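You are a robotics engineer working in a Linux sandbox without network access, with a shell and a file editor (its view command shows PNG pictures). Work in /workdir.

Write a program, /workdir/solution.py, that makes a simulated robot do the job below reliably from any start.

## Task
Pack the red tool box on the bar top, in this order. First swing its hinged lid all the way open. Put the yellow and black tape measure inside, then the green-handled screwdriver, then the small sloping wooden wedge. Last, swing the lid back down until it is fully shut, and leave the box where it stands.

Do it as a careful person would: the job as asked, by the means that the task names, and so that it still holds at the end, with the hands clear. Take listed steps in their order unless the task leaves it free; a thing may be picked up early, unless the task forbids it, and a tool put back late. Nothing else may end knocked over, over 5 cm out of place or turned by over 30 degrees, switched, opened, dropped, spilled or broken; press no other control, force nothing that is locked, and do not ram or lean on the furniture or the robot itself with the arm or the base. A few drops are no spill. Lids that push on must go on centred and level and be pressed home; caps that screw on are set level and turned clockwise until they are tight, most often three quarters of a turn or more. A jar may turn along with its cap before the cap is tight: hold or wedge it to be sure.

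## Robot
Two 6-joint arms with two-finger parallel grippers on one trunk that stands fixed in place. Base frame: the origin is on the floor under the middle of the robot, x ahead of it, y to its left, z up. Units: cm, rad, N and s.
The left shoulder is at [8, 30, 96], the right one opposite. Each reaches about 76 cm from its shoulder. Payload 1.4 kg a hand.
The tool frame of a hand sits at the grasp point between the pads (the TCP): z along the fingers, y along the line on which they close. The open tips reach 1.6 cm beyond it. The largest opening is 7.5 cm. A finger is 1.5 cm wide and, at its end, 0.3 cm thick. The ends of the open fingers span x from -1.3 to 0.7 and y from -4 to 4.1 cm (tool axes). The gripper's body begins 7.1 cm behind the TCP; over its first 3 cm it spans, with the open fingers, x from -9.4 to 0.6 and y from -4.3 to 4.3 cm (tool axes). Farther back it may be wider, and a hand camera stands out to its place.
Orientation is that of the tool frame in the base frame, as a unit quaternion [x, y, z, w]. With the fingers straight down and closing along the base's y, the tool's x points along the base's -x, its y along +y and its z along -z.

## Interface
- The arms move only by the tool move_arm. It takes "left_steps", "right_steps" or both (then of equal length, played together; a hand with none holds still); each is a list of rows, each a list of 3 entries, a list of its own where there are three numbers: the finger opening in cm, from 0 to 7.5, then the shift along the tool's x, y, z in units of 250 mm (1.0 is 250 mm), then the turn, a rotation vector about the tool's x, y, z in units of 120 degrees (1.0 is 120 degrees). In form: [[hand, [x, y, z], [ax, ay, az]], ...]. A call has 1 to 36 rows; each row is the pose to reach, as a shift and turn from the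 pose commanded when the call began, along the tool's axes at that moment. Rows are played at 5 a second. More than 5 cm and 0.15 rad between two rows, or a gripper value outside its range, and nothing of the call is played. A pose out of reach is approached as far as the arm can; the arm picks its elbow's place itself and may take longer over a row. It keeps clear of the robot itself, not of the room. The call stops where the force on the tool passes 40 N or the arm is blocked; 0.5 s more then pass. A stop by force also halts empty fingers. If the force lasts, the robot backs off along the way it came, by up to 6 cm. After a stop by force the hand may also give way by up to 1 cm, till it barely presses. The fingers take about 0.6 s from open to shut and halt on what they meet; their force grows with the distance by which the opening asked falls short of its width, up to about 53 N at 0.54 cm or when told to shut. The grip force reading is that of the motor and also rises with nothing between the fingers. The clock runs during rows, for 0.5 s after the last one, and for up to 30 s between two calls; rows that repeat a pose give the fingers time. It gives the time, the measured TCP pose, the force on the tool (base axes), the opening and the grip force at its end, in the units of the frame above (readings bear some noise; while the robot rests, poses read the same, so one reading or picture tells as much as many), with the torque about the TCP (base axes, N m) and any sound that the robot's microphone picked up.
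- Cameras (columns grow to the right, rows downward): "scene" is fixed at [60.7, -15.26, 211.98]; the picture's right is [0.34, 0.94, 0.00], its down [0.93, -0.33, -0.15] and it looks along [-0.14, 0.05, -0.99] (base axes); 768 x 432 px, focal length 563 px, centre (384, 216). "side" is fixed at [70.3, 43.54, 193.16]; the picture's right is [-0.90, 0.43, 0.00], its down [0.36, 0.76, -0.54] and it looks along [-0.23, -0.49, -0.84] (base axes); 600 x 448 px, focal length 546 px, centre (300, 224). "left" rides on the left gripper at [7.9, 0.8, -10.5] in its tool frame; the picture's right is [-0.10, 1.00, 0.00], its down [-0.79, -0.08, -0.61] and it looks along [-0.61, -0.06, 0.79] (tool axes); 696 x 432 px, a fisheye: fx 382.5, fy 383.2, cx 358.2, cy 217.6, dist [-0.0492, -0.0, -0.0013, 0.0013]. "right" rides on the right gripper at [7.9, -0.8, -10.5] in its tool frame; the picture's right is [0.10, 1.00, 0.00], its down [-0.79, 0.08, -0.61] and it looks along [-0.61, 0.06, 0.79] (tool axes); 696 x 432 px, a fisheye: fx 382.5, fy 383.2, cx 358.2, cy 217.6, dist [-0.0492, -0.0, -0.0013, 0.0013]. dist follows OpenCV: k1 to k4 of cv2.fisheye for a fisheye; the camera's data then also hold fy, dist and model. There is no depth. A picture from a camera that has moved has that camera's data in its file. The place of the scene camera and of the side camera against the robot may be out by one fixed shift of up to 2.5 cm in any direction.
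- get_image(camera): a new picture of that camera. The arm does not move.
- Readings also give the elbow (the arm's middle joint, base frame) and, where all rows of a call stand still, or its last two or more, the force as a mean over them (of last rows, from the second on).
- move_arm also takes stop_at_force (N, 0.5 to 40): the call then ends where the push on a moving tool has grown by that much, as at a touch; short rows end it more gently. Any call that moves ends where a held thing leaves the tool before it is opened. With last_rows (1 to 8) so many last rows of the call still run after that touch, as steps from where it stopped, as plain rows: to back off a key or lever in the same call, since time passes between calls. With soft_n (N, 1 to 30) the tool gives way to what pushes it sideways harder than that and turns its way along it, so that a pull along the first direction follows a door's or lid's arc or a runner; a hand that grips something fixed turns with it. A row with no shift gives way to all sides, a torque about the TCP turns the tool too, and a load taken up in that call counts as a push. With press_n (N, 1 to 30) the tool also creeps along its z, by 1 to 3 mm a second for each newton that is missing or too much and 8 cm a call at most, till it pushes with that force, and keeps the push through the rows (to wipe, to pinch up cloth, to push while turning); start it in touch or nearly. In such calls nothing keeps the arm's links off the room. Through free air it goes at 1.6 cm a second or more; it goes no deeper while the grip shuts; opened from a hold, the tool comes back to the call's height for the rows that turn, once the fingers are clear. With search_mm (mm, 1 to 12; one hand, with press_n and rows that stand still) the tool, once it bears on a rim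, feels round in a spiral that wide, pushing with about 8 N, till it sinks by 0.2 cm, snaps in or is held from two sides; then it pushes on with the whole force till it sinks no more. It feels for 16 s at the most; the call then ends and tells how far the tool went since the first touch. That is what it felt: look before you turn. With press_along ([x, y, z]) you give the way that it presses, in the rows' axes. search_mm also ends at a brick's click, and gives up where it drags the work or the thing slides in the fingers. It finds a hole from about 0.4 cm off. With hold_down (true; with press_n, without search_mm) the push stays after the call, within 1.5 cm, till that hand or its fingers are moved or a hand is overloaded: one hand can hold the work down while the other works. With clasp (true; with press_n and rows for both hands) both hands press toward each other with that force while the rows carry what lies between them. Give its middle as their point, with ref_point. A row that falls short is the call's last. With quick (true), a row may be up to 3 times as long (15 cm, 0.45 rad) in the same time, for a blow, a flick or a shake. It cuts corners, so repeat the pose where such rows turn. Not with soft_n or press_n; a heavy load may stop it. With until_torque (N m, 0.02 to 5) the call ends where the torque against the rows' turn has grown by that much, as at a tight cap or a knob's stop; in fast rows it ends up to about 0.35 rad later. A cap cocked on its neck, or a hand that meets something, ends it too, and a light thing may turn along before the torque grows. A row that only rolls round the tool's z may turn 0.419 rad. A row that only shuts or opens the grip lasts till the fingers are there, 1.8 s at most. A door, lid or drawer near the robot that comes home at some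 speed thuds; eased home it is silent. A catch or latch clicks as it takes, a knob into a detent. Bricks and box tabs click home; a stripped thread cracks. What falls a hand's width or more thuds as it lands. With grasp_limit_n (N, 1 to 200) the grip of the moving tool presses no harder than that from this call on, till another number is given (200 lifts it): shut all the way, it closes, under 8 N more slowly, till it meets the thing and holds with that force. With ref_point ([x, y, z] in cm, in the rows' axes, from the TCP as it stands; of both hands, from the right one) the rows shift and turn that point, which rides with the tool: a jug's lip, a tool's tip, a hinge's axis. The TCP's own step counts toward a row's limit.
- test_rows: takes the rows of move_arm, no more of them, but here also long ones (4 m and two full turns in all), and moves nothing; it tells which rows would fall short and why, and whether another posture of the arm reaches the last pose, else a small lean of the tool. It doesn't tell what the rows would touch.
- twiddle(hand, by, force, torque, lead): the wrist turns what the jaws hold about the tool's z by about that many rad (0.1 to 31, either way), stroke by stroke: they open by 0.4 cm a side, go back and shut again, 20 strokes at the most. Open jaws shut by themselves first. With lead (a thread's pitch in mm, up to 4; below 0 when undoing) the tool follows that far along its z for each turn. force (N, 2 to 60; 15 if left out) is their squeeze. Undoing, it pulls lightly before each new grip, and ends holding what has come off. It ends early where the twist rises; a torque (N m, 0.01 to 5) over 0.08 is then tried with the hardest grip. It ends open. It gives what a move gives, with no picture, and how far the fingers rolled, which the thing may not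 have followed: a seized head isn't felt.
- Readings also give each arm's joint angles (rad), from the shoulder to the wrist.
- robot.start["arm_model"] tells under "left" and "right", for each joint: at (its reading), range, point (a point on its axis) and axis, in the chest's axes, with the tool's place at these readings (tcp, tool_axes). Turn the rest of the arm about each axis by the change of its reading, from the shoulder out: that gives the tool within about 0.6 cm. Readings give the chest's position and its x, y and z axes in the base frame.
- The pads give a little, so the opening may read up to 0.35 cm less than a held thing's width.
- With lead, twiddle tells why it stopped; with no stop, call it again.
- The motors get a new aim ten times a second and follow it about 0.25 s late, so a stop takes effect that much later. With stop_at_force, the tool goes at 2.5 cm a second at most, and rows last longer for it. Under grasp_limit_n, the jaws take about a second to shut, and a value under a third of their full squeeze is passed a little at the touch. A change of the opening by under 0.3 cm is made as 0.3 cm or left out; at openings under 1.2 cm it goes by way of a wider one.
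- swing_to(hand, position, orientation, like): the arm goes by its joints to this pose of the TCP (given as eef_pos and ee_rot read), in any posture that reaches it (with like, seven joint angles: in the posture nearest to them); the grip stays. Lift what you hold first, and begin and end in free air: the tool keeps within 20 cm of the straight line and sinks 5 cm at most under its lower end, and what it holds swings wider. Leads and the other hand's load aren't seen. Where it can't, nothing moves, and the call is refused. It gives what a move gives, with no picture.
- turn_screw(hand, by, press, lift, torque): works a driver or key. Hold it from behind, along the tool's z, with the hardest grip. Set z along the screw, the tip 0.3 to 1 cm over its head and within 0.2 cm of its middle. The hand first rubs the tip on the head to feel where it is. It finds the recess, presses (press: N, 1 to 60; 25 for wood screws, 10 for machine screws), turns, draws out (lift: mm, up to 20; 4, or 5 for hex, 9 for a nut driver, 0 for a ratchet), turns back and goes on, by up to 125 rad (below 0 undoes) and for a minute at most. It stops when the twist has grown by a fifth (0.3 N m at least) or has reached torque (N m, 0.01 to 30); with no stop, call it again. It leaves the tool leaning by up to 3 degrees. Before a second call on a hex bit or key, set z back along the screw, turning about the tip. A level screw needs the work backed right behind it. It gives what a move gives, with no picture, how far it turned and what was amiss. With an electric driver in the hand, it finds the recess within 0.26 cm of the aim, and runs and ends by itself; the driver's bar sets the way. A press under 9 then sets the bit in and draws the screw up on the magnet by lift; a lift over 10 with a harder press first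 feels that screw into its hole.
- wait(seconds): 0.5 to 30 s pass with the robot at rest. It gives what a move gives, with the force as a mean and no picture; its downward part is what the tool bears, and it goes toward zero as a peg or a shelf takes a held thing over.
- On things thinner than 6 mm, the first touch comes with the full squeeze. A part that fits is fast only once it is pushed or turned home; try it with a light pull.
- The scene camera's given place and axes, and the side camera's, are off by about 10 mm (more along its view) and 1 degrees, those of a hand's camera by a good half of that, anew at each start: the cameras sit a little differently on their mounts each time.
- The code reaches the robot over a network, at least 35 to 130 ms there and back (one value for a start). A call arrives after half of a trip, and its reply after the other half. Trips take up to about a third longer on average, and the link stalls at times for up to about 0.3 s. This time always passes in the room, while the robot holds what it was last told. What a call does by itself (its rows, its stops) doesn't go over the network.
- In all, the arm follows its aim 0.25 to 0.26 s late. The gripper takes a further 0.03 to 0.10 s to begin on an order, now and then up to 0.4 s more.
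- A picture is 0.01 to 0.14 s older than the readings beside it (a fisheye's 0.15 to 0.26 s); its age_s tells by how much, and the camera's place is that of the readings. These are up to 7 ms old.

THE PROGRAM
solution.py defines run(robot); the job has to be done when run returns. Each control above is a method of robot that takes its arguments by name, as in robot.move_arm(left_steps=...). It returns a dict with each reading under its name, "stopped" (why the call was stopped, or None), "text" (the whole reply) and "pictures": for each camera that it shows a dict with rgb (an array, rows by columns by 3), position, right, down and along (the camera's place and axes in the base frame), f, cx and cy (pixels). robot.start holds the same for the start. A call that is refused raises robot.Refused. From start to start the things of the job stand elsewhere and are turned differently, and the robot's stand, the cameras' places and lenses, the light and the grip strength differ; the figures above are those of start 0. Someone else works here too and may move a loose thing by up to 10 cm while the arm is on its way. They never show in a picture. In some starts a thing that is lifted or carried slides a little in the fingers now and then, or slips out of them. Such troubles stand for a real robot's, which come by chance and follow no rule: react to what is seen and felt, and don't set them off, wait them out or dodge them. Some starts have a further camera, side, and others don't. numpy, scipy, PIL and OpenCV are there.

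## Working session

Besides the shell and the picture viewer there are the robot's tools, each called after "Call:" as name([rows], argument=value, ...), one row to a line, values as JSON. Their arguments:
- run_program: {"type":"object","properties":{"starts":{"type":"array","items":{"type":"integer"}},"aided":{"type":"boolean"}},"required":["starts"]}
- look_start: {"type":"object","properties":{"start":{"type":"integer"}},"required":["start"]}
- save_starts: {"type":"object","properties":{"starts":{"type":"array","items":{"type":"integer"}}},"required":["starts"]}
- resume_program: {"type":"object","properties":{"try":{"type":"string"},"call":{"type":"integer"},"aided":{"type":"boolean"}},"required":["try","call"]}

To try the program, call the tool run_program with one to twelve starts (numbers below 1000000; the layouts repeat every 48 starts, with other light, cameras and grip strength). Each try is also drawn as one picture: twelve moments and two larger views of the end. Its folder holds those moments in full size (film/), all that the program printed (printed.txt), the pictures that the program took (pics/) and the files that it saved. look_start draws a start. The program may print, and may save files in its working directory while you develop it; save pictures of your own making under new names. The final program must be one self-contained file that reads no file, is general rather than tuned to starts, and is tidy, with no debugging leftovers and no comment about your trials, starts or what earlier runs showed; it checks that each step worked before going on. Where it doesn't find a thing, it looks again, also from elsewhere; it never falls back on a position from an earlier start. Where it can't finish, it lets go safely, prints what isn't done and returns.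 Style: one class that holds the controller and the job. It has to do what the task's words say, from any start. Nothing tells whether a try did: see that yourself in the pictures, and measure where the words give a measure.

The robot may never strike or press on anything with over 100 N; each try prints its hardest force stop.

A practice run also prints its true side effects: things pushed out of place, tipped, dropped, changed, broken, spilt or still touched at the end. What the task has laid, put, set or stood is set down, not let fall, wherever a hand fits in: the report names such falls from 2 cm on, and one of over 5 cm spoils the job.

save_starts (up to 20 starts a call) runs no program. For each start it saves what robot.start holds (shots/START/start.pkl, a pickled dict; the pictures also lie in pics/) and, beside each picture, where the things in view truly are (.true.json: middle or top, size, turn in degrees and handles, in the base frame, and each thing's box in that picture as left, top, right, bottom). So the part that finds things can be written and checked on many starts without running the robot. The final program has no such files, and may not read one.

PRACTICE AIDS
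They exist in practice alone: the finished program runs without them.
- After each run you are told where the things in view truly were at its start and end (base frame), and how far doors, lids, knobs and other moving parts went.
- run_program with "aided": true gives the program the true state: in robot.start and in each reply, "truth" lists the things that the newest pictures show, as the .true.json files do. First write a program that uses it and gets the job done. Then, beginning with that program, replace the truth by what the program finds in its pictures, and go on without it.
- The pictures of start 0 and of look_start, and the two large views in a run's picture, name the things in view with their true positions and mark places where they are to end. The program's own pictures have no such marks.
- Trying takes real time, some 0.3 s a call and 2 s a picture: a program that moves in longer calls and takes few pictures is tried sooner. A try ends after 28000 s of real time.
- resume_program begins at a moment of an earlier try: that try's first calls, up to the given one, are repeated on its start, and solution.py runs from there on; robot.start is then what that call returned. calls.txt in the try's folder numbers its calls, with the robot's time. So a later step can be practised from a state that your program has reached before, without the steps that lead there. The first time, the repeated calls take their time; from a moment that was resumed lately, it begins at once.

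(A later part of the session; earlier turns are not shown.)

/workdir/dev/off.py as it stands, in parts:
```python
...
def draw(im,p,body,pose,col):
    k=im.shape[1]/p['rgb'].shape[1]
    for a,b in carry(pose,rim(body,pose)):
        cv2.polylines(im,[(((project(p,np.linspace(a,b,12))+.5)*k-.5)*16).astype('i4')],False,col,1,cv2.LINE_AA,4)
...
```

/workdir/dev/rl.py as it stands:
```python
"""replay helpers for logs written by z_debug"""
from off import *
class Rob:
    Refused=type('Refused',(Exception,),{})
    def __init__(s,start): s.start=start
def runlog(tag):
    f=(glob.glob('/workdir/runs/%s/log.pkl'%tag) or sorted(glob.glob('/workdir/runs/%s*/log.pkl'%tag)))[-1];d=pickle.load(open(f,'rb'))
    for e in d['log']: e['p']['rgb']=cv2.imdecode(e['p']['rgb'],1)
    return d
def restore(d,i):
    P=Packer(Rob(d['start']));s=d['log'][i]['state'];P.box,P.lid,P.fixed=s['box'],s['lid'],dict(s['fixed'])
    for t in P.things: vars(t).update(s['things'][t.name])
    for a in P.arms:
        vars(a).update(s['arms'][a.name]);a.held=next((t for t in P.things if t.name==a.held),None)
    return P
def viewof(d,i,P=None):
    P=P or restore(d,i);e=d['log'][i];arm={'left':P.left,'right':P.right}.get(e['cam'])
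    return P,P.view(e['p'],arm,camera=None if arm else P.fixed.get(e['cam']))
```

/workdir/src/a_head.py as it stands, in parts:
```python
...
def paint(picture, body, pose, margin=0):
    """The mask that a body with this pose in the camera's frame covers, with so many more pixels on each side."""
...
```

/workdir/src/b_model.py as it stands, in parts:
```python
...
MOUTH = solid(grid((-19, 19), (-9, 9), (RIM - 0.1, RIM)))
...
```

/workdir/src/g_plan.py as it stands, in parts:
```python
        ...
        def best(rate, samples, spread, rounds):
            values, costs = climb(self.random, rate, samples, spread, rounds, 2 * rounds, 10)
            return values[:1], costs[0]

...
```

Call:
run_program(starts=[327997,329776,331554,333331,335109,336888,338668,340446,342223])

```text
start 327997: the program ran to its end; ended at 486 s after 175 calls; force stops 0; side effects: none; picture: runs/034_start327997/film.png
truly, at the start (base frame, cm): tool box lid middle [62.9, 4.2, 106.2], turned to -0.0 degrees (shut 0.0, open 105.0); tape measure middle [45.1, 43.3, 91.7], turned 38.0 degrees; tool box middle [63.0, 4.1, 95.6], turned -150.0 degrees; cross head screwdriver middle [57.3, -31.0, 90.8], turned 105.0 degrees; pine wedge middle [48.4, 20.4, 92.0], turned 30.0 degrees; cooler door lock middle [40.1, -22.0, 85.1], turned to 0.0 degrees (shut 90.0, open 0.0); tape measure lock middle [48.0, 47.1, 91.7], slid to 0.0 (shut 0.0, open 1.3); mixer bottle middle [58.0, -17.0, 70.4], turned -50.0 degrees; drink can middle [62.9, -25.3, 65.4], turned -90.0 degrees; dishwasher start button middle [40.0, 68.0, 81.9], slid to -0.0 (shut 0.0, open 0.2); cooler can door middle [42.2, -21.4, 49.4], turned to 0.0 degrees (shut 0.0, open 100.0)
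truly, at the end (base frame, cm): tool box lid middle [63.2, 4.0, 106.2], turned to -0.0 degrees (shut 0.0, open 105.0); tape measure middle [65.2, 4.5, 92.1], turned 6.0 degrees; tool box middle [63.3, 3.9, 95.6], turned -150.0 degrees; cross head screwdriver middle [56.6, -1.5, 91.2], turned -109.0 degrees; pine wedge middle [60.4, -2.7, 93.6], turned -6.0 degrees; cooler door lock middle [40.1, -22.0, 85.1], turned to 0.0 degrees (shut 90.0, open 0.0)
truly, parts that move: tool box lid turns from 0 (shut) to 105 (open) degrees: -0 at the start, -0 to 105 on the way, -0 at the end; cooler door lock turns from 90 (shut) to 0 (open) degrees: 0 at the start, 0 to 0 on the way, 0 at the end; tape measure lock slides from 0 (shut) to 13 (open) mm: 0 at the start, 0 to 0 on the way, 0 at the end; dishwasher start button slides from 0 (shut) to 2 (open) mm: -0 at the start, -0 to -0 on the way, -0 at the end; cooler can door turns from 0 (shut) to 100 (open) degrees: 0 at the start, 0 to 0 on the way, 0 at the end; tape hook slides from 0 (shut) to 600 (open) mm: -0 at the start, -0 to -0 on the way, -0 at the end; cancel button slides from 0 (shut) to 2 (open) mm: -0 at the start, -0 to -0 on the way, -0 at the end; rinse program button slides from 0 (shut) to 2 (open) mm: -0 at the start, -0 to -0 on the way, -0 at the end
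Done: the box is packed and shut.
calls 175 clock 486 cpu 135

start 329776: the program ran to its end; ended at 448 s after 177 calls; force stops 0; side effects: none; picture: runs/034_start329776/film.png
truly, at the start (base frame, cm): tool box lid middle [57.9, 7.4, 106.2], turned to -0.0 degrees (shut 0.0, open 105.0); tape measure middle [47.4, 40.8, 91.7], turned -162.0 degrees; tool box middle [58.0, 7.3, 95.6], turned -150.0 degrees; cross head screwdriver middle [48.1, -25.5, 90.8], turned -130.0 degrees; pine wedge middle [43.4, 23.6, 92.0], turned 30.0 degrees; cooler door lock middle [35.1, -27.0, 85.1], turned to 0.0 degrees (shut 90.0, open 0.0); tape measure lock middle [43.4, 38.2, 91.7], slid to 0.0 (shut 0.0, open 1.3); tape hook middle [42.2, 42.7, 91.7], slid to -0.0 (shut 0.0, open 60.0); dishwasher start button middle [35.0, 63.0, 81.9], slid to -0.0 (shut 0.0, open 0.2); cooler can door middle [37.2, -26.4, 49.4], turned to 0.0 degrees (shut 0.0, open 100.0); cancel button middle [35.0, 72.5, 81.5], slid to -0.0 (shut 0.0, open 0.2)
truly, at the end (base frame, cm): tool box lid middle [57.9, 7.4, 106.2], turned to -0.0 degrees (shut 0.0, open 105.0); tape measure middle [67.2, 10.0, 92.1], turned 178.0 degrees; tool box middle [58.0, 7.3, 95.6], turned -150.0 degrees; cross head screwdriver middle [52.8, 10.4, 91.2], turned -148.0 degrees; pine wedge middle [56.9, 5.1, 92.4], turned 4.0 degrees; cooler door lock middle [35.1, -27.0, 85.1], turned to 0.0 degrees (shut 90.0, open 0.0)
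truly, parts that move: tool box lid turns from 0 (shut) to 105 (open) degrees: -0 at the start, -0 to 105 on the way, -0 at the end; cooler door lock turns from 90 (shut) to 0 (open) degrees: 0 at the start, 0 to 0 on the way, 0 at the end; tape measure lock slides from 0 (shut) to 13 (open) mm: 0 at the start, 0 to 0 on the way, 0 at the end; tape hook slides from 0 (shut) to 600 (open) mm: -0 at the start, -0 to -0 on the way, -0 at the end; dishwasher start button slides from 0 (shut) to 2 (open) mm: -0 at the start, -0 to -0 on the way, -0 at the end; cooler can door turns from 0 (shut) to 100 (open) degrees: 0 at the start, 0 to 0 on the way, 0 at the end; cancel button slides from 0 (shut) to 2 (open) mm: -0 at the start, -0 to -0 on the way, -0 at the end; half driven screw slides from 0 (shut) to 16 (open) mm: 9.6 at the start, 9.6 to 9.6 on the way, 9.6 at the end
Done: the box is packed and shut.
calls 177 clock 448 cpu 118

start 331554: the program ran to its end; ended at 449 s after 178 calls; force stops 0; side effects: none; picture: runs/034_start331554/film.png
truly, at the start (base frame, cm): tool box lid middle [52.9, 2.6, 106.2], turned to -0.0 degrees (shut 0.0, open 105.0); tape measure middle [54.0, 32.5, 91.7], turned 53.0 degrees; tool box middle [53.0, 2.5, 95.6], turned -150.0 degrees; cross head screwdriver middle [45.2, -33.2, 90.8], turned -126.0 degrees; pine wedge middle [38.4, 18.8, 92.0], turned 30.0 degrees; cooler door lock middle [30.1, -42.0, 85.1], turned to 0.0 degrees (shut 90.0, open 0.0); tape measure lock middle [55.9, 36.9, 91.7], slid to 0.0 (shut 0.0, open 1.3); dishwasher start button middle [30.0, 48.0, 81.9], slid to -0.0 (shut 0.0, open 0.2); cancel button middle [30.0, 57.5, 81.5], slid to -0.0 (shut 0.0, open 0.2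); rinse program button middle [30.0, 62.4, 81.5], slid to -0.0 (shut 0.0, open 0.2)
truly, at the end (base frame, cm): tool box lid middle [52.9, 2.5, 106.2], turned to -0.0 degrees (shut 0.0, open 105.0); tape measure middle [64.1, 7.4, 92.1], turned 7.0 degrees; tool box middle [52.9, 2.5, 95.6], turned -150.0 degrees; cross head screwdriver middle [51.3, -3.1, 91.2], turned -152.0 degrees; pine wedge middle [49.8, 2.8, 92.4], turned 17.0 degrees; cooler door lock middle [30.1, -42.0, 85.1], turned to 0.0 degrees (shut 90.0, open 0.0); pine lath middle [58.8, 57.5, 89.7], turned -97.0 degrees
truly, parts that move: tool box lid turns from 0 (shut) to 105 (open) degrees: -0 at the start, -0 to 105 on the way, -0 at the end; cooler door lock turns from 90 (shut) to 0 (open) degrees: 0 at the start, 0 to 0 on the way, 0 at the end; tape measure lock slides from 0 (shut) to 13 (open) mm: 0 at the start, 0 to 0 on the way, 0 at the end; dishwasher start button slides from 0 (shut) to 2 (open) mm: -0 at the start, -0 to -0 on the way, -0 at the end; cancel button slides from 0 (shut) to 2 (open) mm: -0 at the start, -0 to -0 on the way, -0 at the end; rinse program button slides from 0 (shut) to 2 (open) mm: -0 at the start, -0 to -0 on the way, -0 at the end; rapid program button slides from 0 (shut) to 2 (open) mm: -0 at the start, -0 to -0 on the way, -0 at the end; glass program button slides from 0 (shut) to 2 (open) mm: -0 at the start, -0 to -0 on the way, -0 at the end
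Done: the box is packed and shut.
calls 178 clock 449 cpu 129

start 333331: the program ran to its end; ended at 472 s after 178 calls; force stops 0; side effects: none; picture: runs/034_start333331/film.png
truly, at the start (base frame, cm): tool box lid middle [57.9, 0.5, 106.2], turned to -0.0 degrees (shut 0.0, open 105.0); tape measure middle [48.6, 43.4, 91.7], turned 152.0 degrees; tool box middle [58.0, 0.4, 95.6], turned -150.0 degrees; cross head screwdriver middle [51.2, -44.9, 90.8], turned -44.0 degrees; pine wedge middle [43.4, 16.7, 92.0], turned 30.0 degrees; cooler door lock middle [35.1, -32.0, 85.1], turned to 0.0 degrees (shut 90.0, open 0.0); tape measure lock middle [43.9, 44.5, 91.7], slid to 0.0 (shut 0.0, open 1.3); tape hook middle [46.4, 48.6, 91.7], slid to -0.0 (shut 0.0, open 60.0); dishwasher start button middle [35.0, 58.0, 81.9], slid to -0.0 (shut 0.0, open 0.2); mixer bottle middle [53.0, -27.0, 70.4], turned -50.0 degrees; drink can middle [57.9, -35.3, 65.4], turned -90.0 degrees; cancel button middle [35.0, 67.5, 81.5], slid to -0.0 (shut 0.0, open 0.2); cooler can door middle [37.2, -31.4, 49.4], turned to 0.0 degrees (shut 0.0, open 100.0); beer bottle middle [56.1, 7.2, 64.9], turned -90.0 degrees
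truly, at the end (base frame, cm): tool box lid middle [58.1, 0.3, 106.2], turned to -0.0 degrees (shut 0.0, open 105.0); tape measure middle [63.3, 4.1, 92.1], turned -172.0 degrees; tool box middle [58.2, 0.2, 95.6], turned -150.0 degrees; cross head screwdriver middle [65.8, -1.0, 91.2], turned 21.0 degrees; pine wedge middle [53.7, -0.1, 92.4], turned 63.0 degrees; cooler door lock middle [35.1, -32.0, 85.1], turned to 0.0 degrees (shut 90.0, open 0.0)
truly, parts that move: tool box lid turns from 0 (shut) to 105 (open) degrees: -0 at the start, -0 to 105 on the way, -0 at the end; cooler door lock turns from 90 (shut) to 0 (open) degrees: 0 at the start, 0 to 0 on the way, 0 at the end; tape measure lock slides from 0 (shut) to 13 (open) mm: 0 at the start, 0 to 0 on the way, 0 at the end; tape hook slides from 0 (shut) to 600 (open) mm: -0 at the start, -0 to -0 on the way, -0 at the end; dishwasher start button slides from 0 (shut) to 2 (open) mm: -0 at the start, -0 to -0 on the way, -0 at the end; cancel button slides from 0 (shut) to 2 (open) mm: -0 at the start, -0 to -0 on the way, -0 at the end; cooler can door turns from 0 (shut) to 100 (open) degrees: 0 at the start, 0 to 0 on the way, 0 at the end; cooler top wine rack slides from 0 (shut) to 300 (open) mm: 0 at the start, 0 to 0 on the way, 0 at the end
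Done: the box is packed and shut.
calls 178 clock 472 cpu 129

start 335109: the program ran to its end; ended at 457 s after 189 calls; force stops 0; side effects: none; picture: runs/034_start335109/film.png
truly, at the start (base frame, cm): tool box lid middle [57.9, 7.1, 106.2], turned to -0.0 degrees (shut 0.0, open 105.0); tape measure middle [49.0, 37.9, 91.7], turned -15.0 degrees; tool box middle [58.0, 7.0, 95.6], turned -150.0 degrees; cross head screwdriver middle [42.4, -23.9, 90.8], turned 134.0 degrees; pine wedge middle [43.4, 23.3, 92.0], turned 30.0 degrees; tape hook middle [52.3, 33.4, 91.7], slid to -0.0 (shut 0.0, open 60.0); dishwasher start button middle [35.0, 53.0, 81.9], slid to -0.0 (shut 0.0, open 0.2); tape measure lock middle [53.8, 37.9, 91.7], slid to 0.0 (shut 0.0, open 1.3); cancel button middle [35.0, 62.5, 81.5], slid to -0.0 (shut 0.0, open 0.2); cooler can door middle [37.2, -36.4, 49.4], turned to 0.0 degrees (shut 0.0, open 100.0); cooler top wine rack middle [64.4, -7.2, 71.0], slid to 0.0 (shut 0.0, open 30.0)
truly, at the end (base frame, cm): tool box lid middle [57.9, 7.1, 106.2], turned to -0.0 degrees (shut 0.0, open 105.0); tape measure middle [66.9, 11.7, 92.1], turned 12.0 degrees; tool box middle [58.0, 7.0, 95.6], turned -150.0 degrees; cross head screwdriver middle [55.7, -0.7, 91.2], turned -144.0 degrees; pine wedge middle [56.0, 7.3, 92.4], turned 15.0 degrees; cooler door lock middle [35.1, -37.0, 85.1], turned to 0.0 degrees (shut 90.0, open 0.0)
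truly, parts that move: tool box lid turns from 0 (shut) to 105 (open) degrees: -0 at the start, -0 to 105 on the way, -0 at the end; tape hook slides from 0 (shut) to 600 (open) mm: -0 at the start, -0 to -0 on the way, -0 at the end; dishwasher start button slides from 0 (shut) to 2 (open) mm: -0 at the start, -0 to -0 on the way, -0 at the end; tape measure lock slides from 0 (shut) to 13 (open) mm: 0 at the start, 0 to 0 on the way, 0 at the end; cancel button slides from 0 (shut) to 2 (open) mm: -0 at the start, -0 to -0 on the way, -0 at the end; cooler can door turns from 0 (shut) to 100 (open) degrees: 0 at the start, 0 to 0 on the way, 0 at the end; cooler top wine rack slides from 0 (shut) to 300 (open) mm: 0 at the start, 0 to 0 on the way, 0 at the end; cooler door lock turns from 90 (shut) to 0 (open) degrees: 0 at the start, 0 to 0 on the way, 0 at the end
Done: the box is packed and shut.
calls 189 clock 457 cpu 122

start 336888: the program ran to its end; ended at 460 s after 185 calls; force stops 0; side effects: none; picture: runs/034_start336888/film.png
truly, at the start (base frame, cm): tool box lid middle [57.9, 7.5, 106.2], turned to -0.0 degrees (shut 0.0, open 105.0); tape measure middle [39.7, 46.7, 91.7], turned -107.0 degrees; tool box middle [58.0, 7.4, 95.6], turned -150.0 degrees; cross head screwdriver middle [44.8, -37.6, 90.8], turned -56.0 degrees; pine wedge middle [43.4, 23.7, 92.0], turned 30.0 degrees; cooler door lock middle [35.1, -27.0, 85.1], turned to 0.0 degrees (shut 90.0, open 0.0); tape hook middle [35.1, 43.6, 91.7], slid to -0.0 (shut 0.0, open 60.0); tape measure lock middle [39.4, 41.9, 91.7], slid to 0.0 (shut 0.0, open 1.3); mixer bottle middle [53.0, -22.0, 70.4], turned -50.0 degrees; dishwasher start button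 middle [35.0, 63.0, 81.9], slid to -0.0 (shut 0.0, open 0.2); drink can middle [57.9, -30.3, 65.4], turned -90.0 degrees; cooler can door middle [37.2, -26.4, 49.4], turned to 0.0 degrees (shut 0.0, open 100.0)
truly, at the end (base frame, cm): tool box lid middle [58.1, 7.4, 106.2], turned to -0.0 degrees (shut 0.0, open 105.0); tape measure middle [68.0, 10.0, 92.1], turned 180.0 degrees; tool box middle [58.1, 7.3, 95.6], turned -150.0 degrees; cross head screwdriver middle [61.8, 14.6, 91.2], turned 29.0 degrees; pine wedge middle [56.2, 5.1, 92.4], turned 3.0 degrees; cooler door lock middle [35.1, -27.0, 85.1], turned to 0.0 degrees (shut 90.0, open 0.0)
truly, parts that move: tool box lid turns from 0 (shut) to 105 (open) degrees: -0 at the start, -0 to 105 on the way, -0 at the end; cooler door lock turns from 90 (shut) to 0 (open) degrees: 0 at the start, 0 to 0 on the way, 0 at the end; tape hook slides from 0 (shut) to 600 (open) mm: -0 at the start, -0 to -0 on the way, -0 at the end; tape measure lock slides from 0 (shut) to 13 (open) mm: 0 at the start, 0 to 0 on the way, 0 at the end; dishwasher start button slides from 0 (shut) to 2 (open) mm: -0 at the start, -0 to -0 on the way, -0 at the end; cooler can door turns from 0 (shut) to 100 (open) degrees: 0 at the start, 0 to 0 on the way, 0 at the end; half driven screw slides from 0 (shut) to 16 (open) mm: 9.6 at the start, 9.6 to 9.6 on the way, 9.6 at the end; cooler top wine rack slides from 0 (shut) to 300 (open) mm: 0 at the start, 0 to 0 on the way, 0 at the end
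Done: the box is packed and shut.
calls 185 clock 460 cpu 122

start 338668: the program ran to its end; ended at 476 s after 180 calls; force stops 0; side effects: none; picture: runs/034_start338668/film.png
truly, at the start (base frame, cm): tool box lid middle [62.9, -2.1, 106.2], turned to -0.0 degrees (shut 0.0, open 105.0); tape measure middle [55.2, 37.5, 91.7], turned -8.0 degrees; tool box middle [63.0, -2.2, 95.6], turned -150.0 degrees; cross head screwdriver middle [42.8, -40.2, 90.8], turned -95.0 degrees; pine wedge middle [48.4, 14.1, 92.0], turned 30.0 degrees; cooler door lock middle [40.1, -22.0, 85.1], turned to 0.0 degrees (shut 90.0, open 0.0); tape hook middle [59.0, 33.4, 91.7], slid to -0.0 (shut 0.0, open 60.0); tape measure lock middle [60.0, 38.0, 91.7], slid to 0.0 (shut 0.0, open 1.3); mixer bottle middle [58.0, -17.0, 70.4], turned -50.0 degrees; drink can middle [62.9, -25.3, 65.4], turned -90.0 degrees; dishwasher start button middle [40.0, 68.0, 81.9], slid to -0.0 (shut 0.0, open 0.2); cooler can door middle [42.2, -21.4, 49.4], turned to 0.0 degrees (shut 0.0, open 100.0)
truly, at the end (base frame, cm): tool box lid middle [63.1, -2.2, 106.2], turned to -0.0 degrees (shut 0.0, open 105.0); tape measure middle [65.8, -2.5, 92.1], turned 4.0 degrees; tool box middle [63.1, -2.3, 95.6], turned -150.0 degrees; cross head screwdriver middle [56.1, -5.8, 91.2], turned -111.0 degrees; pine wedge middle [59.7, -8.7, 93.3], turned -16.0 degrees; cooler door lock middle [40.1, -22.0, 85.1], turned to 0.0 degrees (shut 90.0, open 0.0)
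truly, parts that move: tool box lid turns from 0 (shut) to 105 (open) degrees: -0 at the start, -0 to 105 on the way, -0 at the end; cooler door lock turns from 90 (shut) to 0 (open) degrees: 0 at the start, 0 to 0 on the way, 0 at the end; tape hook slides from 0 (shut) to 600 (open) mm: -0 at the start, -0 to -0 on the way, -0 at the end; tape measure lock slides from 0 (shut) to 13 (open) mm: 0 at the start, 0 to 0 on the way, 0 at the end; dishwasher start button slides from 0 (shut) to 2 (open) mm: -0 at the start, -0 to -0 on the way, -0 at the end; cooler can door turns from 0 (shut) to 100 (open) degrees: 0 at the start, 0 to 0 on the way, 0 at the end; cooler top wine rack slides from 0 (shut) to 300 (open) mm: 0 at the start, 0 to 0 on the way, 0 at the end; cancel button slides from 0 (shut) to 2 (open) mm: -0 at the start, -0 to -0 on the way, -0 at the end
Done: the box is packed and shut.
calls 180 clock 476 cpu 114

start 340446: the program ran to its end; ended at 460 s after 182 calls; force stops 0; side effects: none; picture: runs/034_start340446/film.png
truly, at the start (base frame, cm): tool box lid middle [57.9, 5.8, 106.2], turned to -0.0 degrees (shut 0.0, open 105.0); tape measure middle [53.3, 33.1, 91.7], turned -57.0 degrees; tool box middle [58.0, 5.7, 95.6], turned -150.0 degrees; cross head screwdriver middle [51.4, -30.5, 90.8], turned -90.0 degrees; pine wedge middle [43.4, 22.0, 92.0], turned 30.0 degrees; cooler door lock middle [35.1, -27.0, 85.1], turned to 0.0 degrees (shut 90.0, open 0.0); tape hook middle [52.7, 27.6, 91.7], slid to -0.0 (shut 0.0, open 60.0); tape measure lock middle [56.8, 29.9, 91.7], slid to 0.0 (shut 0.0, open 1.3); mixer bottle middle [53.0, -22.0, 70.4], turned -50.0 degrees; dishwasher start button middle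 [35.0, 63.0, 81.9], slid to -0.0 (shut 0.0, open 0.2); drink can middle [57.9, -30.3, 65.4], turned -90.0 degrees; cooler can door middle [37.2, -26.4, 49.4], turned to 0.0 degrees (shut 0.0, open 100.0)
truly, at the end (base frame, cm): tool box lid middle [57.9, 5.8, 106.2], turned to -0.0 degrees (shut 0.0, open 105.0); tape measure middle [66.3, 10.6, 92.1], turned 11.0 degrees; tool box middle [58.0, 5.7, 95.6], turned -150.0 degrees; cross head screwdriver middle [49.6, 7.4, 91.2], turned -159.0 degrees; pine wedge middle [55.8, 3.4, 92.4], turned 3.0 degrees; cooler door lock middle [35.1, -27.0, 85.1], turned to 0.0 degrees (shut 90.0, open 0.0)
truly, parts that move: tool box lid turns from 0 (shut) to 105 (open) degrees: -0 at the start, -0 to 105 on the way, -0 at the end; cooler door lock turns from 90 (shut) to 0 (open) degrees: 0 at the start, 0 to 0 on the way, 0 at the end; tape hook slides from 0 (shut) to 600 (open) mm: -0 at the start, -0 to -0 on the way, -0 at the end; tape measure lock slides from 0 (shut) to 13 (open) mm: 0 at the start, 0 to 0 on the way, 0 at the end; dishwasher start button slides from 0 (shut) to 2 (open) mm: -0 at the start, -0 to -0 on the way, -0 at the end; cooler can door turns from 0 (shut) to 100 (open) degrees: 0 at the start, 0 to 0 on the way, 0 at the end; half driven screw slides from 0 (shut) to 16 (open) mm: 9.6 at the start, 9.6 to 9.6 on the way, 9.6 at the end; cancel button slides from 0 (shut) to 2 (open) mm: -0 at the start, -0 to -0 on the way, -0 at the end
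Done: the box is packed and shut.
calls 182 clock 460 cpu 127

start 342223: the program ran to its end; ended at 476 s after 187 calls; force stops 0; side effects: none; picture: runs/034_start342223/film.png
truly, at the start (base frame, cm): tool box lid middle [52.9, -4.3, 106.2], turned to -0.0 degrees (shut 0.0, open 105.0); tape measure middle [57.5, 25.5, 91.7], turned 26.0 degrees; tool box middle [53.0, -4.4, 95.6], turned -150.0 degrees; cross head screwdriver middle [47.8, -40.9, 90.8], turned 47.0 degrees; pine wedge middle [38.4, 11.9, 92.0], turned 30.0 degrees; cooler door lock middle [30.1, -52.0, 85.1], turned to 0.0 degrees (shut 90.0, open 0.0); dishwasher start button middle [30.0, 38.0, 81.9], slid to -0.0 (shut 0.0, open 0.2); cancel button middle [30.0, 47.5, 81.5], slid to -0.0 (shut 0.0, open 0.2); rinse program button middle [30.0, 52.5, 81.5], slid to -0.0 (shut 0.0, open 0.2); rapid program button middle [30.0, 54.8, 81.5], slid to -0.0 (shut 0.0, open 0.2); glass program button middle [30.0, 57.2, 81.5], slid to -0.0 (shut 0.0, open 0.2); pine lath middle [58.8, 47.5, 89.7], turned -97.0 degrees; eco program button middle [30.0, 59.5, 81.5], slid to -0.0 (shut 0.0, open 0.2); normal program button middle [30.0, 61.8, 81.5], slid to -0.0 (shut 0.0, open 0.2); heavy program button middle [30.0, 64.2, 81.5], slid to -0.0 (shut 0.0, open 0.2)
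truly, at the end (base frame, cm): tool box lid middle [53.0, -4.4, 106.2], turned to -0.0 degrees (shut 0.0, open 105.0); tape measure middle [63.6, -0.1, 92.1], turned 3.0 degrees; tool box middle [53.1, -4.5, 95.6], turned -150.0 degrees; cross head screwdriver middle [56.2, 2.1, 91.2], turned 36.0 degrees; pine wedge middle [52.9, -7.5, 92.4], turned 23.0 degrees; dishwasher start button middle [30.0, 38.0, 81.9], slid to -0.0 (shut 0.0, open 0.2); cooler door lock middle [30.1, -52.0, 85.1], turned to 0.0 degrees (shut 90.0, open 0.0); pine lath middle [58.8, 47.5, 89.7], turned -97.0 degrees
truly, parts that move: tool box lid turns from 0 (shut) to 105 (open) degrees: -0 at the start, -0 to 105 on the way, -0 at the end; cooler door lock turns from 90 (shut) to 0 (open) degrees: 0 at the start, 0 to 0 on the way, 0 at the end; dishwasher start button slides from 0 (shut) to 2 (open) mm: -0 at the start, -0 to -0 on the way, -0 at the end; cancel button slides from 0 (shut) to 2 (open) mm: -0 at the start, -0 to -0 on the way, -0 at the end; rinse program button slides from 0 (shut) to 2 (open) mm: -0 at the start, -0 to -0 on the way, -0 at the end; rapid program button slides from 0 (shut) to 2 (open) mm: -0 at the start, -0 to -0 on the way, -0 at the end; glass program button slides from 0 (shut) to 2 (open) mm: -0 at the start, -0 to -0 on the way, -0 at the end; eco program button slides from 0 (shut) to 2 (open) mm: -0 at the start, -0 to -0 on the way, -0 at the end
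Done: the box is packed and shut.
calls 187 clock 476 cpu 138
```

```bash
cd /workdir && for r in runs/034_*; do ./dg.py $(basename $r) | sed -E 's/H[0-9]+\([^)]*\)/H/g; s/(H )+/H /g; s/ [-+][0-9]+//g' | tr '\n' ' ' | tr -s ' ' | cut -c1-330; echo; done; cd dev; cat > v8.py <<'E'
from rl import *
import sys
ims=[]
for tag in sys.argv[1:]:
    L=runlog(tag)
    for name in ('screwdriver','wedge'):
        i0=next(k for k,e in enumerate(L['log']) if e['state']['things'][name]['packed'])
        P,v=viewof(L,i0);im=v.picture['rgb'].copy()
        for t in P.things:
            if t.packed:
                for b in t.bright[:1]: draw(im,v.picture,b,inv(v.camera)@t.pose,(0,255,255))
        ims.append(cv2.resize(cv2.convertScaleAbs(im,alpha=1.4),(560,348)))
cv2.imwrite('c.jpg',np.vstack([np.hstack(ims[k:k+2]) for k in range(0,len(ims),2)])[...,::-1])
E
OMP_NUM_THREADS=1 python v8.py 034_start327997 034_start338668
```

```text
034_start327997 open: a-0.13 tape: Ldirect2.0 H in scre: Rdirect5.1 H in wedg: Ldirect6.1 H shut: a0.28 a0.66 !!['heard: click'] 

034_start329776 open: a0.49 tape: Ldirect0.5 H in scre: Rdirect1.7 H wedg: Ldirect0.5 H shut: a0.41 a0.65 !!['heard: click'] 

034_start331554 open: a0.18 tape: Ldirect1.0 H in scre: Rdirect0.3 H in wedg: Ldirect0.3 H shut: a-0.08 a0.33 !!['heard: click'] 

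034_start333331 open: a0.41 tape: Ldirect1.6 H in scre: Rdirect0.8 H in wedg: Rdirect1.5 H shut: a0.71 a0.56 !!['heard: click'] 

034_start335109 open: a0.37 tape: Ldirect0.4 H in scre: Rdirect1.5 H wedg: Ldirect0.5 H shut: a0.34 a0.56 !!['heard: click'] 

034_start336888 open: a0.20 tape: Ldirect0.4 H in scre: Rdirect1.7 H wedg: Ldirect0.5 H shut: a0.30 a0.70 !!['heard: click'] 

034_start338668 open: a0.11 tape: Ldirect4.3 H in scre: Rdirect2.7 H wedg: Rdirect3.2 H in shut: a0.14 a0.71 !!['heard: click'] 

034_start340446 open: a0.11 tape: Ldirect0.4 H in scre: Rdirect1.7 H wedg: Ldirect0.5 H shut: a0.28 a0.40 !!['heard: click'] 

034_start342223 open: a0.41 tape: Ldirect1.5 F:pick Ldirect3.3 H in scre: Rdirect0.9 H wedg: Rdirect0.4 H in shut: a0.36 a0.42 !!['heard: click'] 
```

View /workdir/runs/034_start327997/film.png

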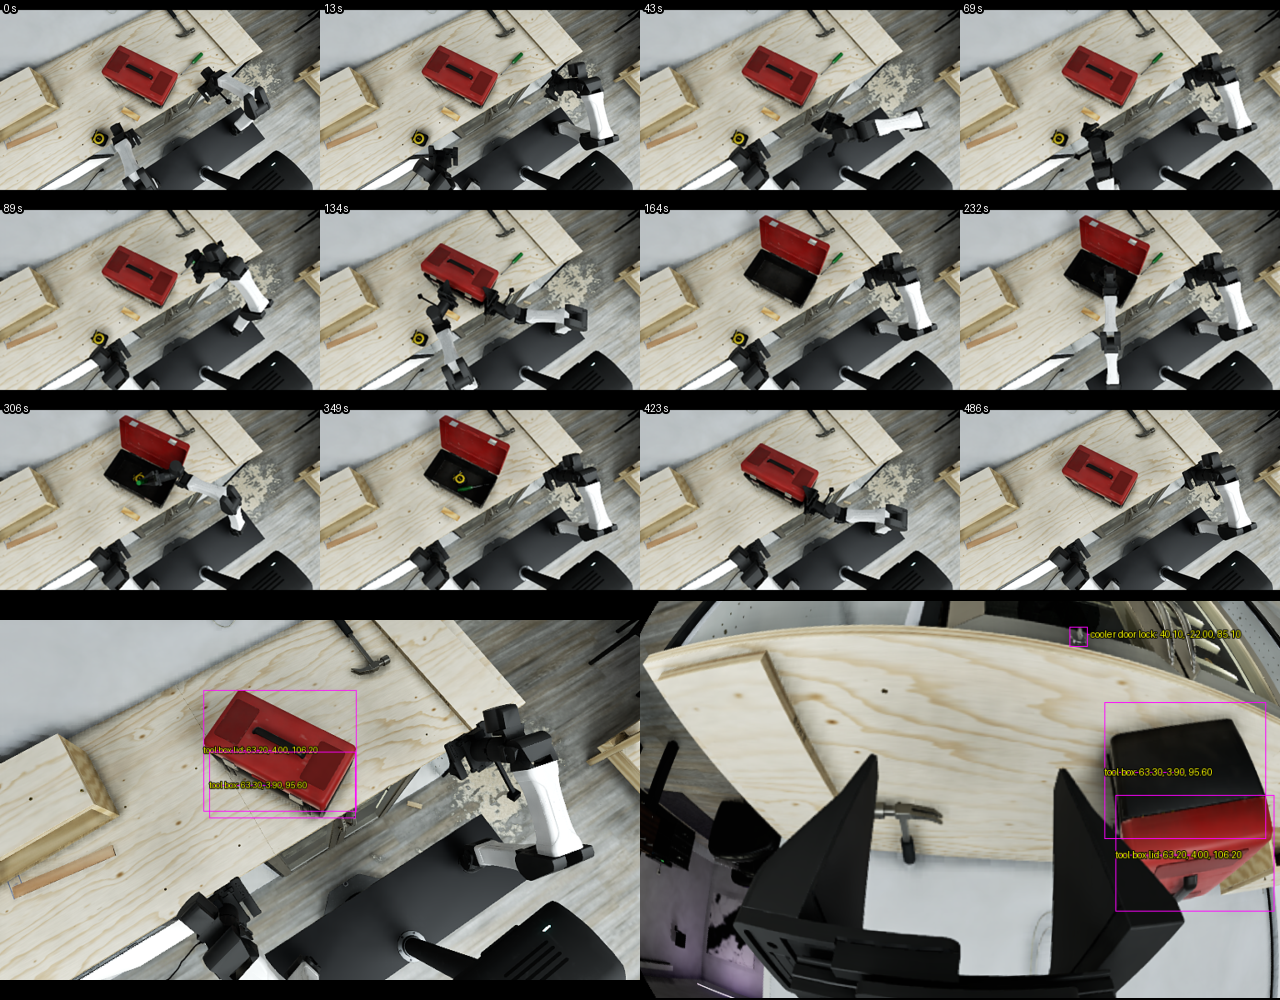

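View /workdir/dev/c.jpg

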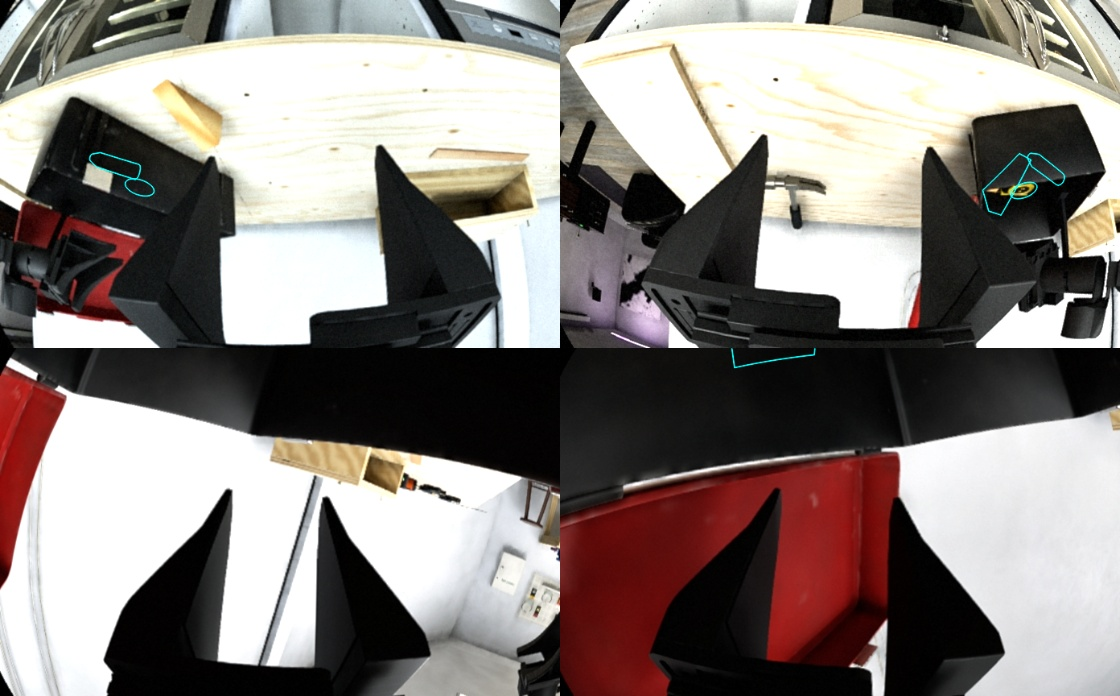

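```bash
cd /workdir/dev; cat > v8.py <<'E'
from rl import *
import sys
ims=[]
for tag in sys.argv[1:]:
    L=runlog(tag);best=[]
    for i,e in enumerate(L['log']):
        if e['state']['things']['wedge']['packed'] and e['state']['lid']>90:
            P,v=viewof(L,i);m=paint(v.picture,MOUTH,inv(v.camera)@P.box)&~v.hidden
            best.append(((v.masks.wood&m).sum()/(m.sum()+3000),i,m,v))
    _,i,m,v=max(best,key=lambda b:b[0]);ys,xs=np.nonzero(m)
    ims.append(cv2.resize(cv2.convertScaleAbs(v.picture['rgb'][ys.min():ys.max(),xs.min():xs.max()],alpha=1.3),(400,300),interpolation=cv2.INTER_CUBIC))
cv2.imwrite('c.jpg',np.hstack(ims)[...,::-1])
E
OMP_NUM_THREADS=1 python v8.py 034_start327997 034_start338668; for r in 034_start327997 034_start338668; do grep -E "= sight\(view, (wedge|screwdriver)\) -> True|< put" ../runs/$r/trace.txt | tail -7 | cut -c1-130; done
```

```text
[ 98  283.9]       = sight(view, screwdriver) -> True <[ 57.08 -35.57  91.22] z[ 0. -0.  1.]> yaw 104 
[108  320.1]   < put -> True  (5s cpu)
[115  328.8]     = sight(view, wedge) -> True <[50.08 20.29 90.89] z[ 0. -0.  1.]> yaw 29 
[118  351.9]       = sight(view, wedge) -> True <[50.09 20.44 91.04] z[ 0. -0.  1.]> yaw 29 
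[120  353.9]       = sight(view, wedge) -> True <[50.07 20.65 91.02] z[0. 0. 1.]> yaw 29 
[131  390.2]   < put -> True  (9s cpu)
[137  398.0]     = sight(view, wedge) -> True <[60.95 -3.23 95.56] z[-0.  0.  1.]> yaw -7 
[104  278.1]       = sight(view, screwdriver) -> True <[ 43.77 -36.98  90.97] z[ 0. -0.  1.]> yaw -96 
[114  311.9]   < put -> True  (6s cpu)
[120  319.9]     = sight(view, screwdriver) -> True <[57.54 -2.95 92.71] z[0. 0. 1.]> yaw -119 
[121  319.9]     = sight(view, wedge) -> True <[50.58 14.66 90.98] z[ 0. -0.  1.]> yaw 29 
[124  337.4]       = sight(view, wedge) -> True <[50.83 14.85 91.67] z[-0. -0.  1.]> yaw 29 
[126  339.4]       = sight(view, wedge) -> True <[51.08 14.66 91.72] z[-0. -0.  1.]> yaw 29 
[139  377.5]   < put -> True  (7s cpu)
```

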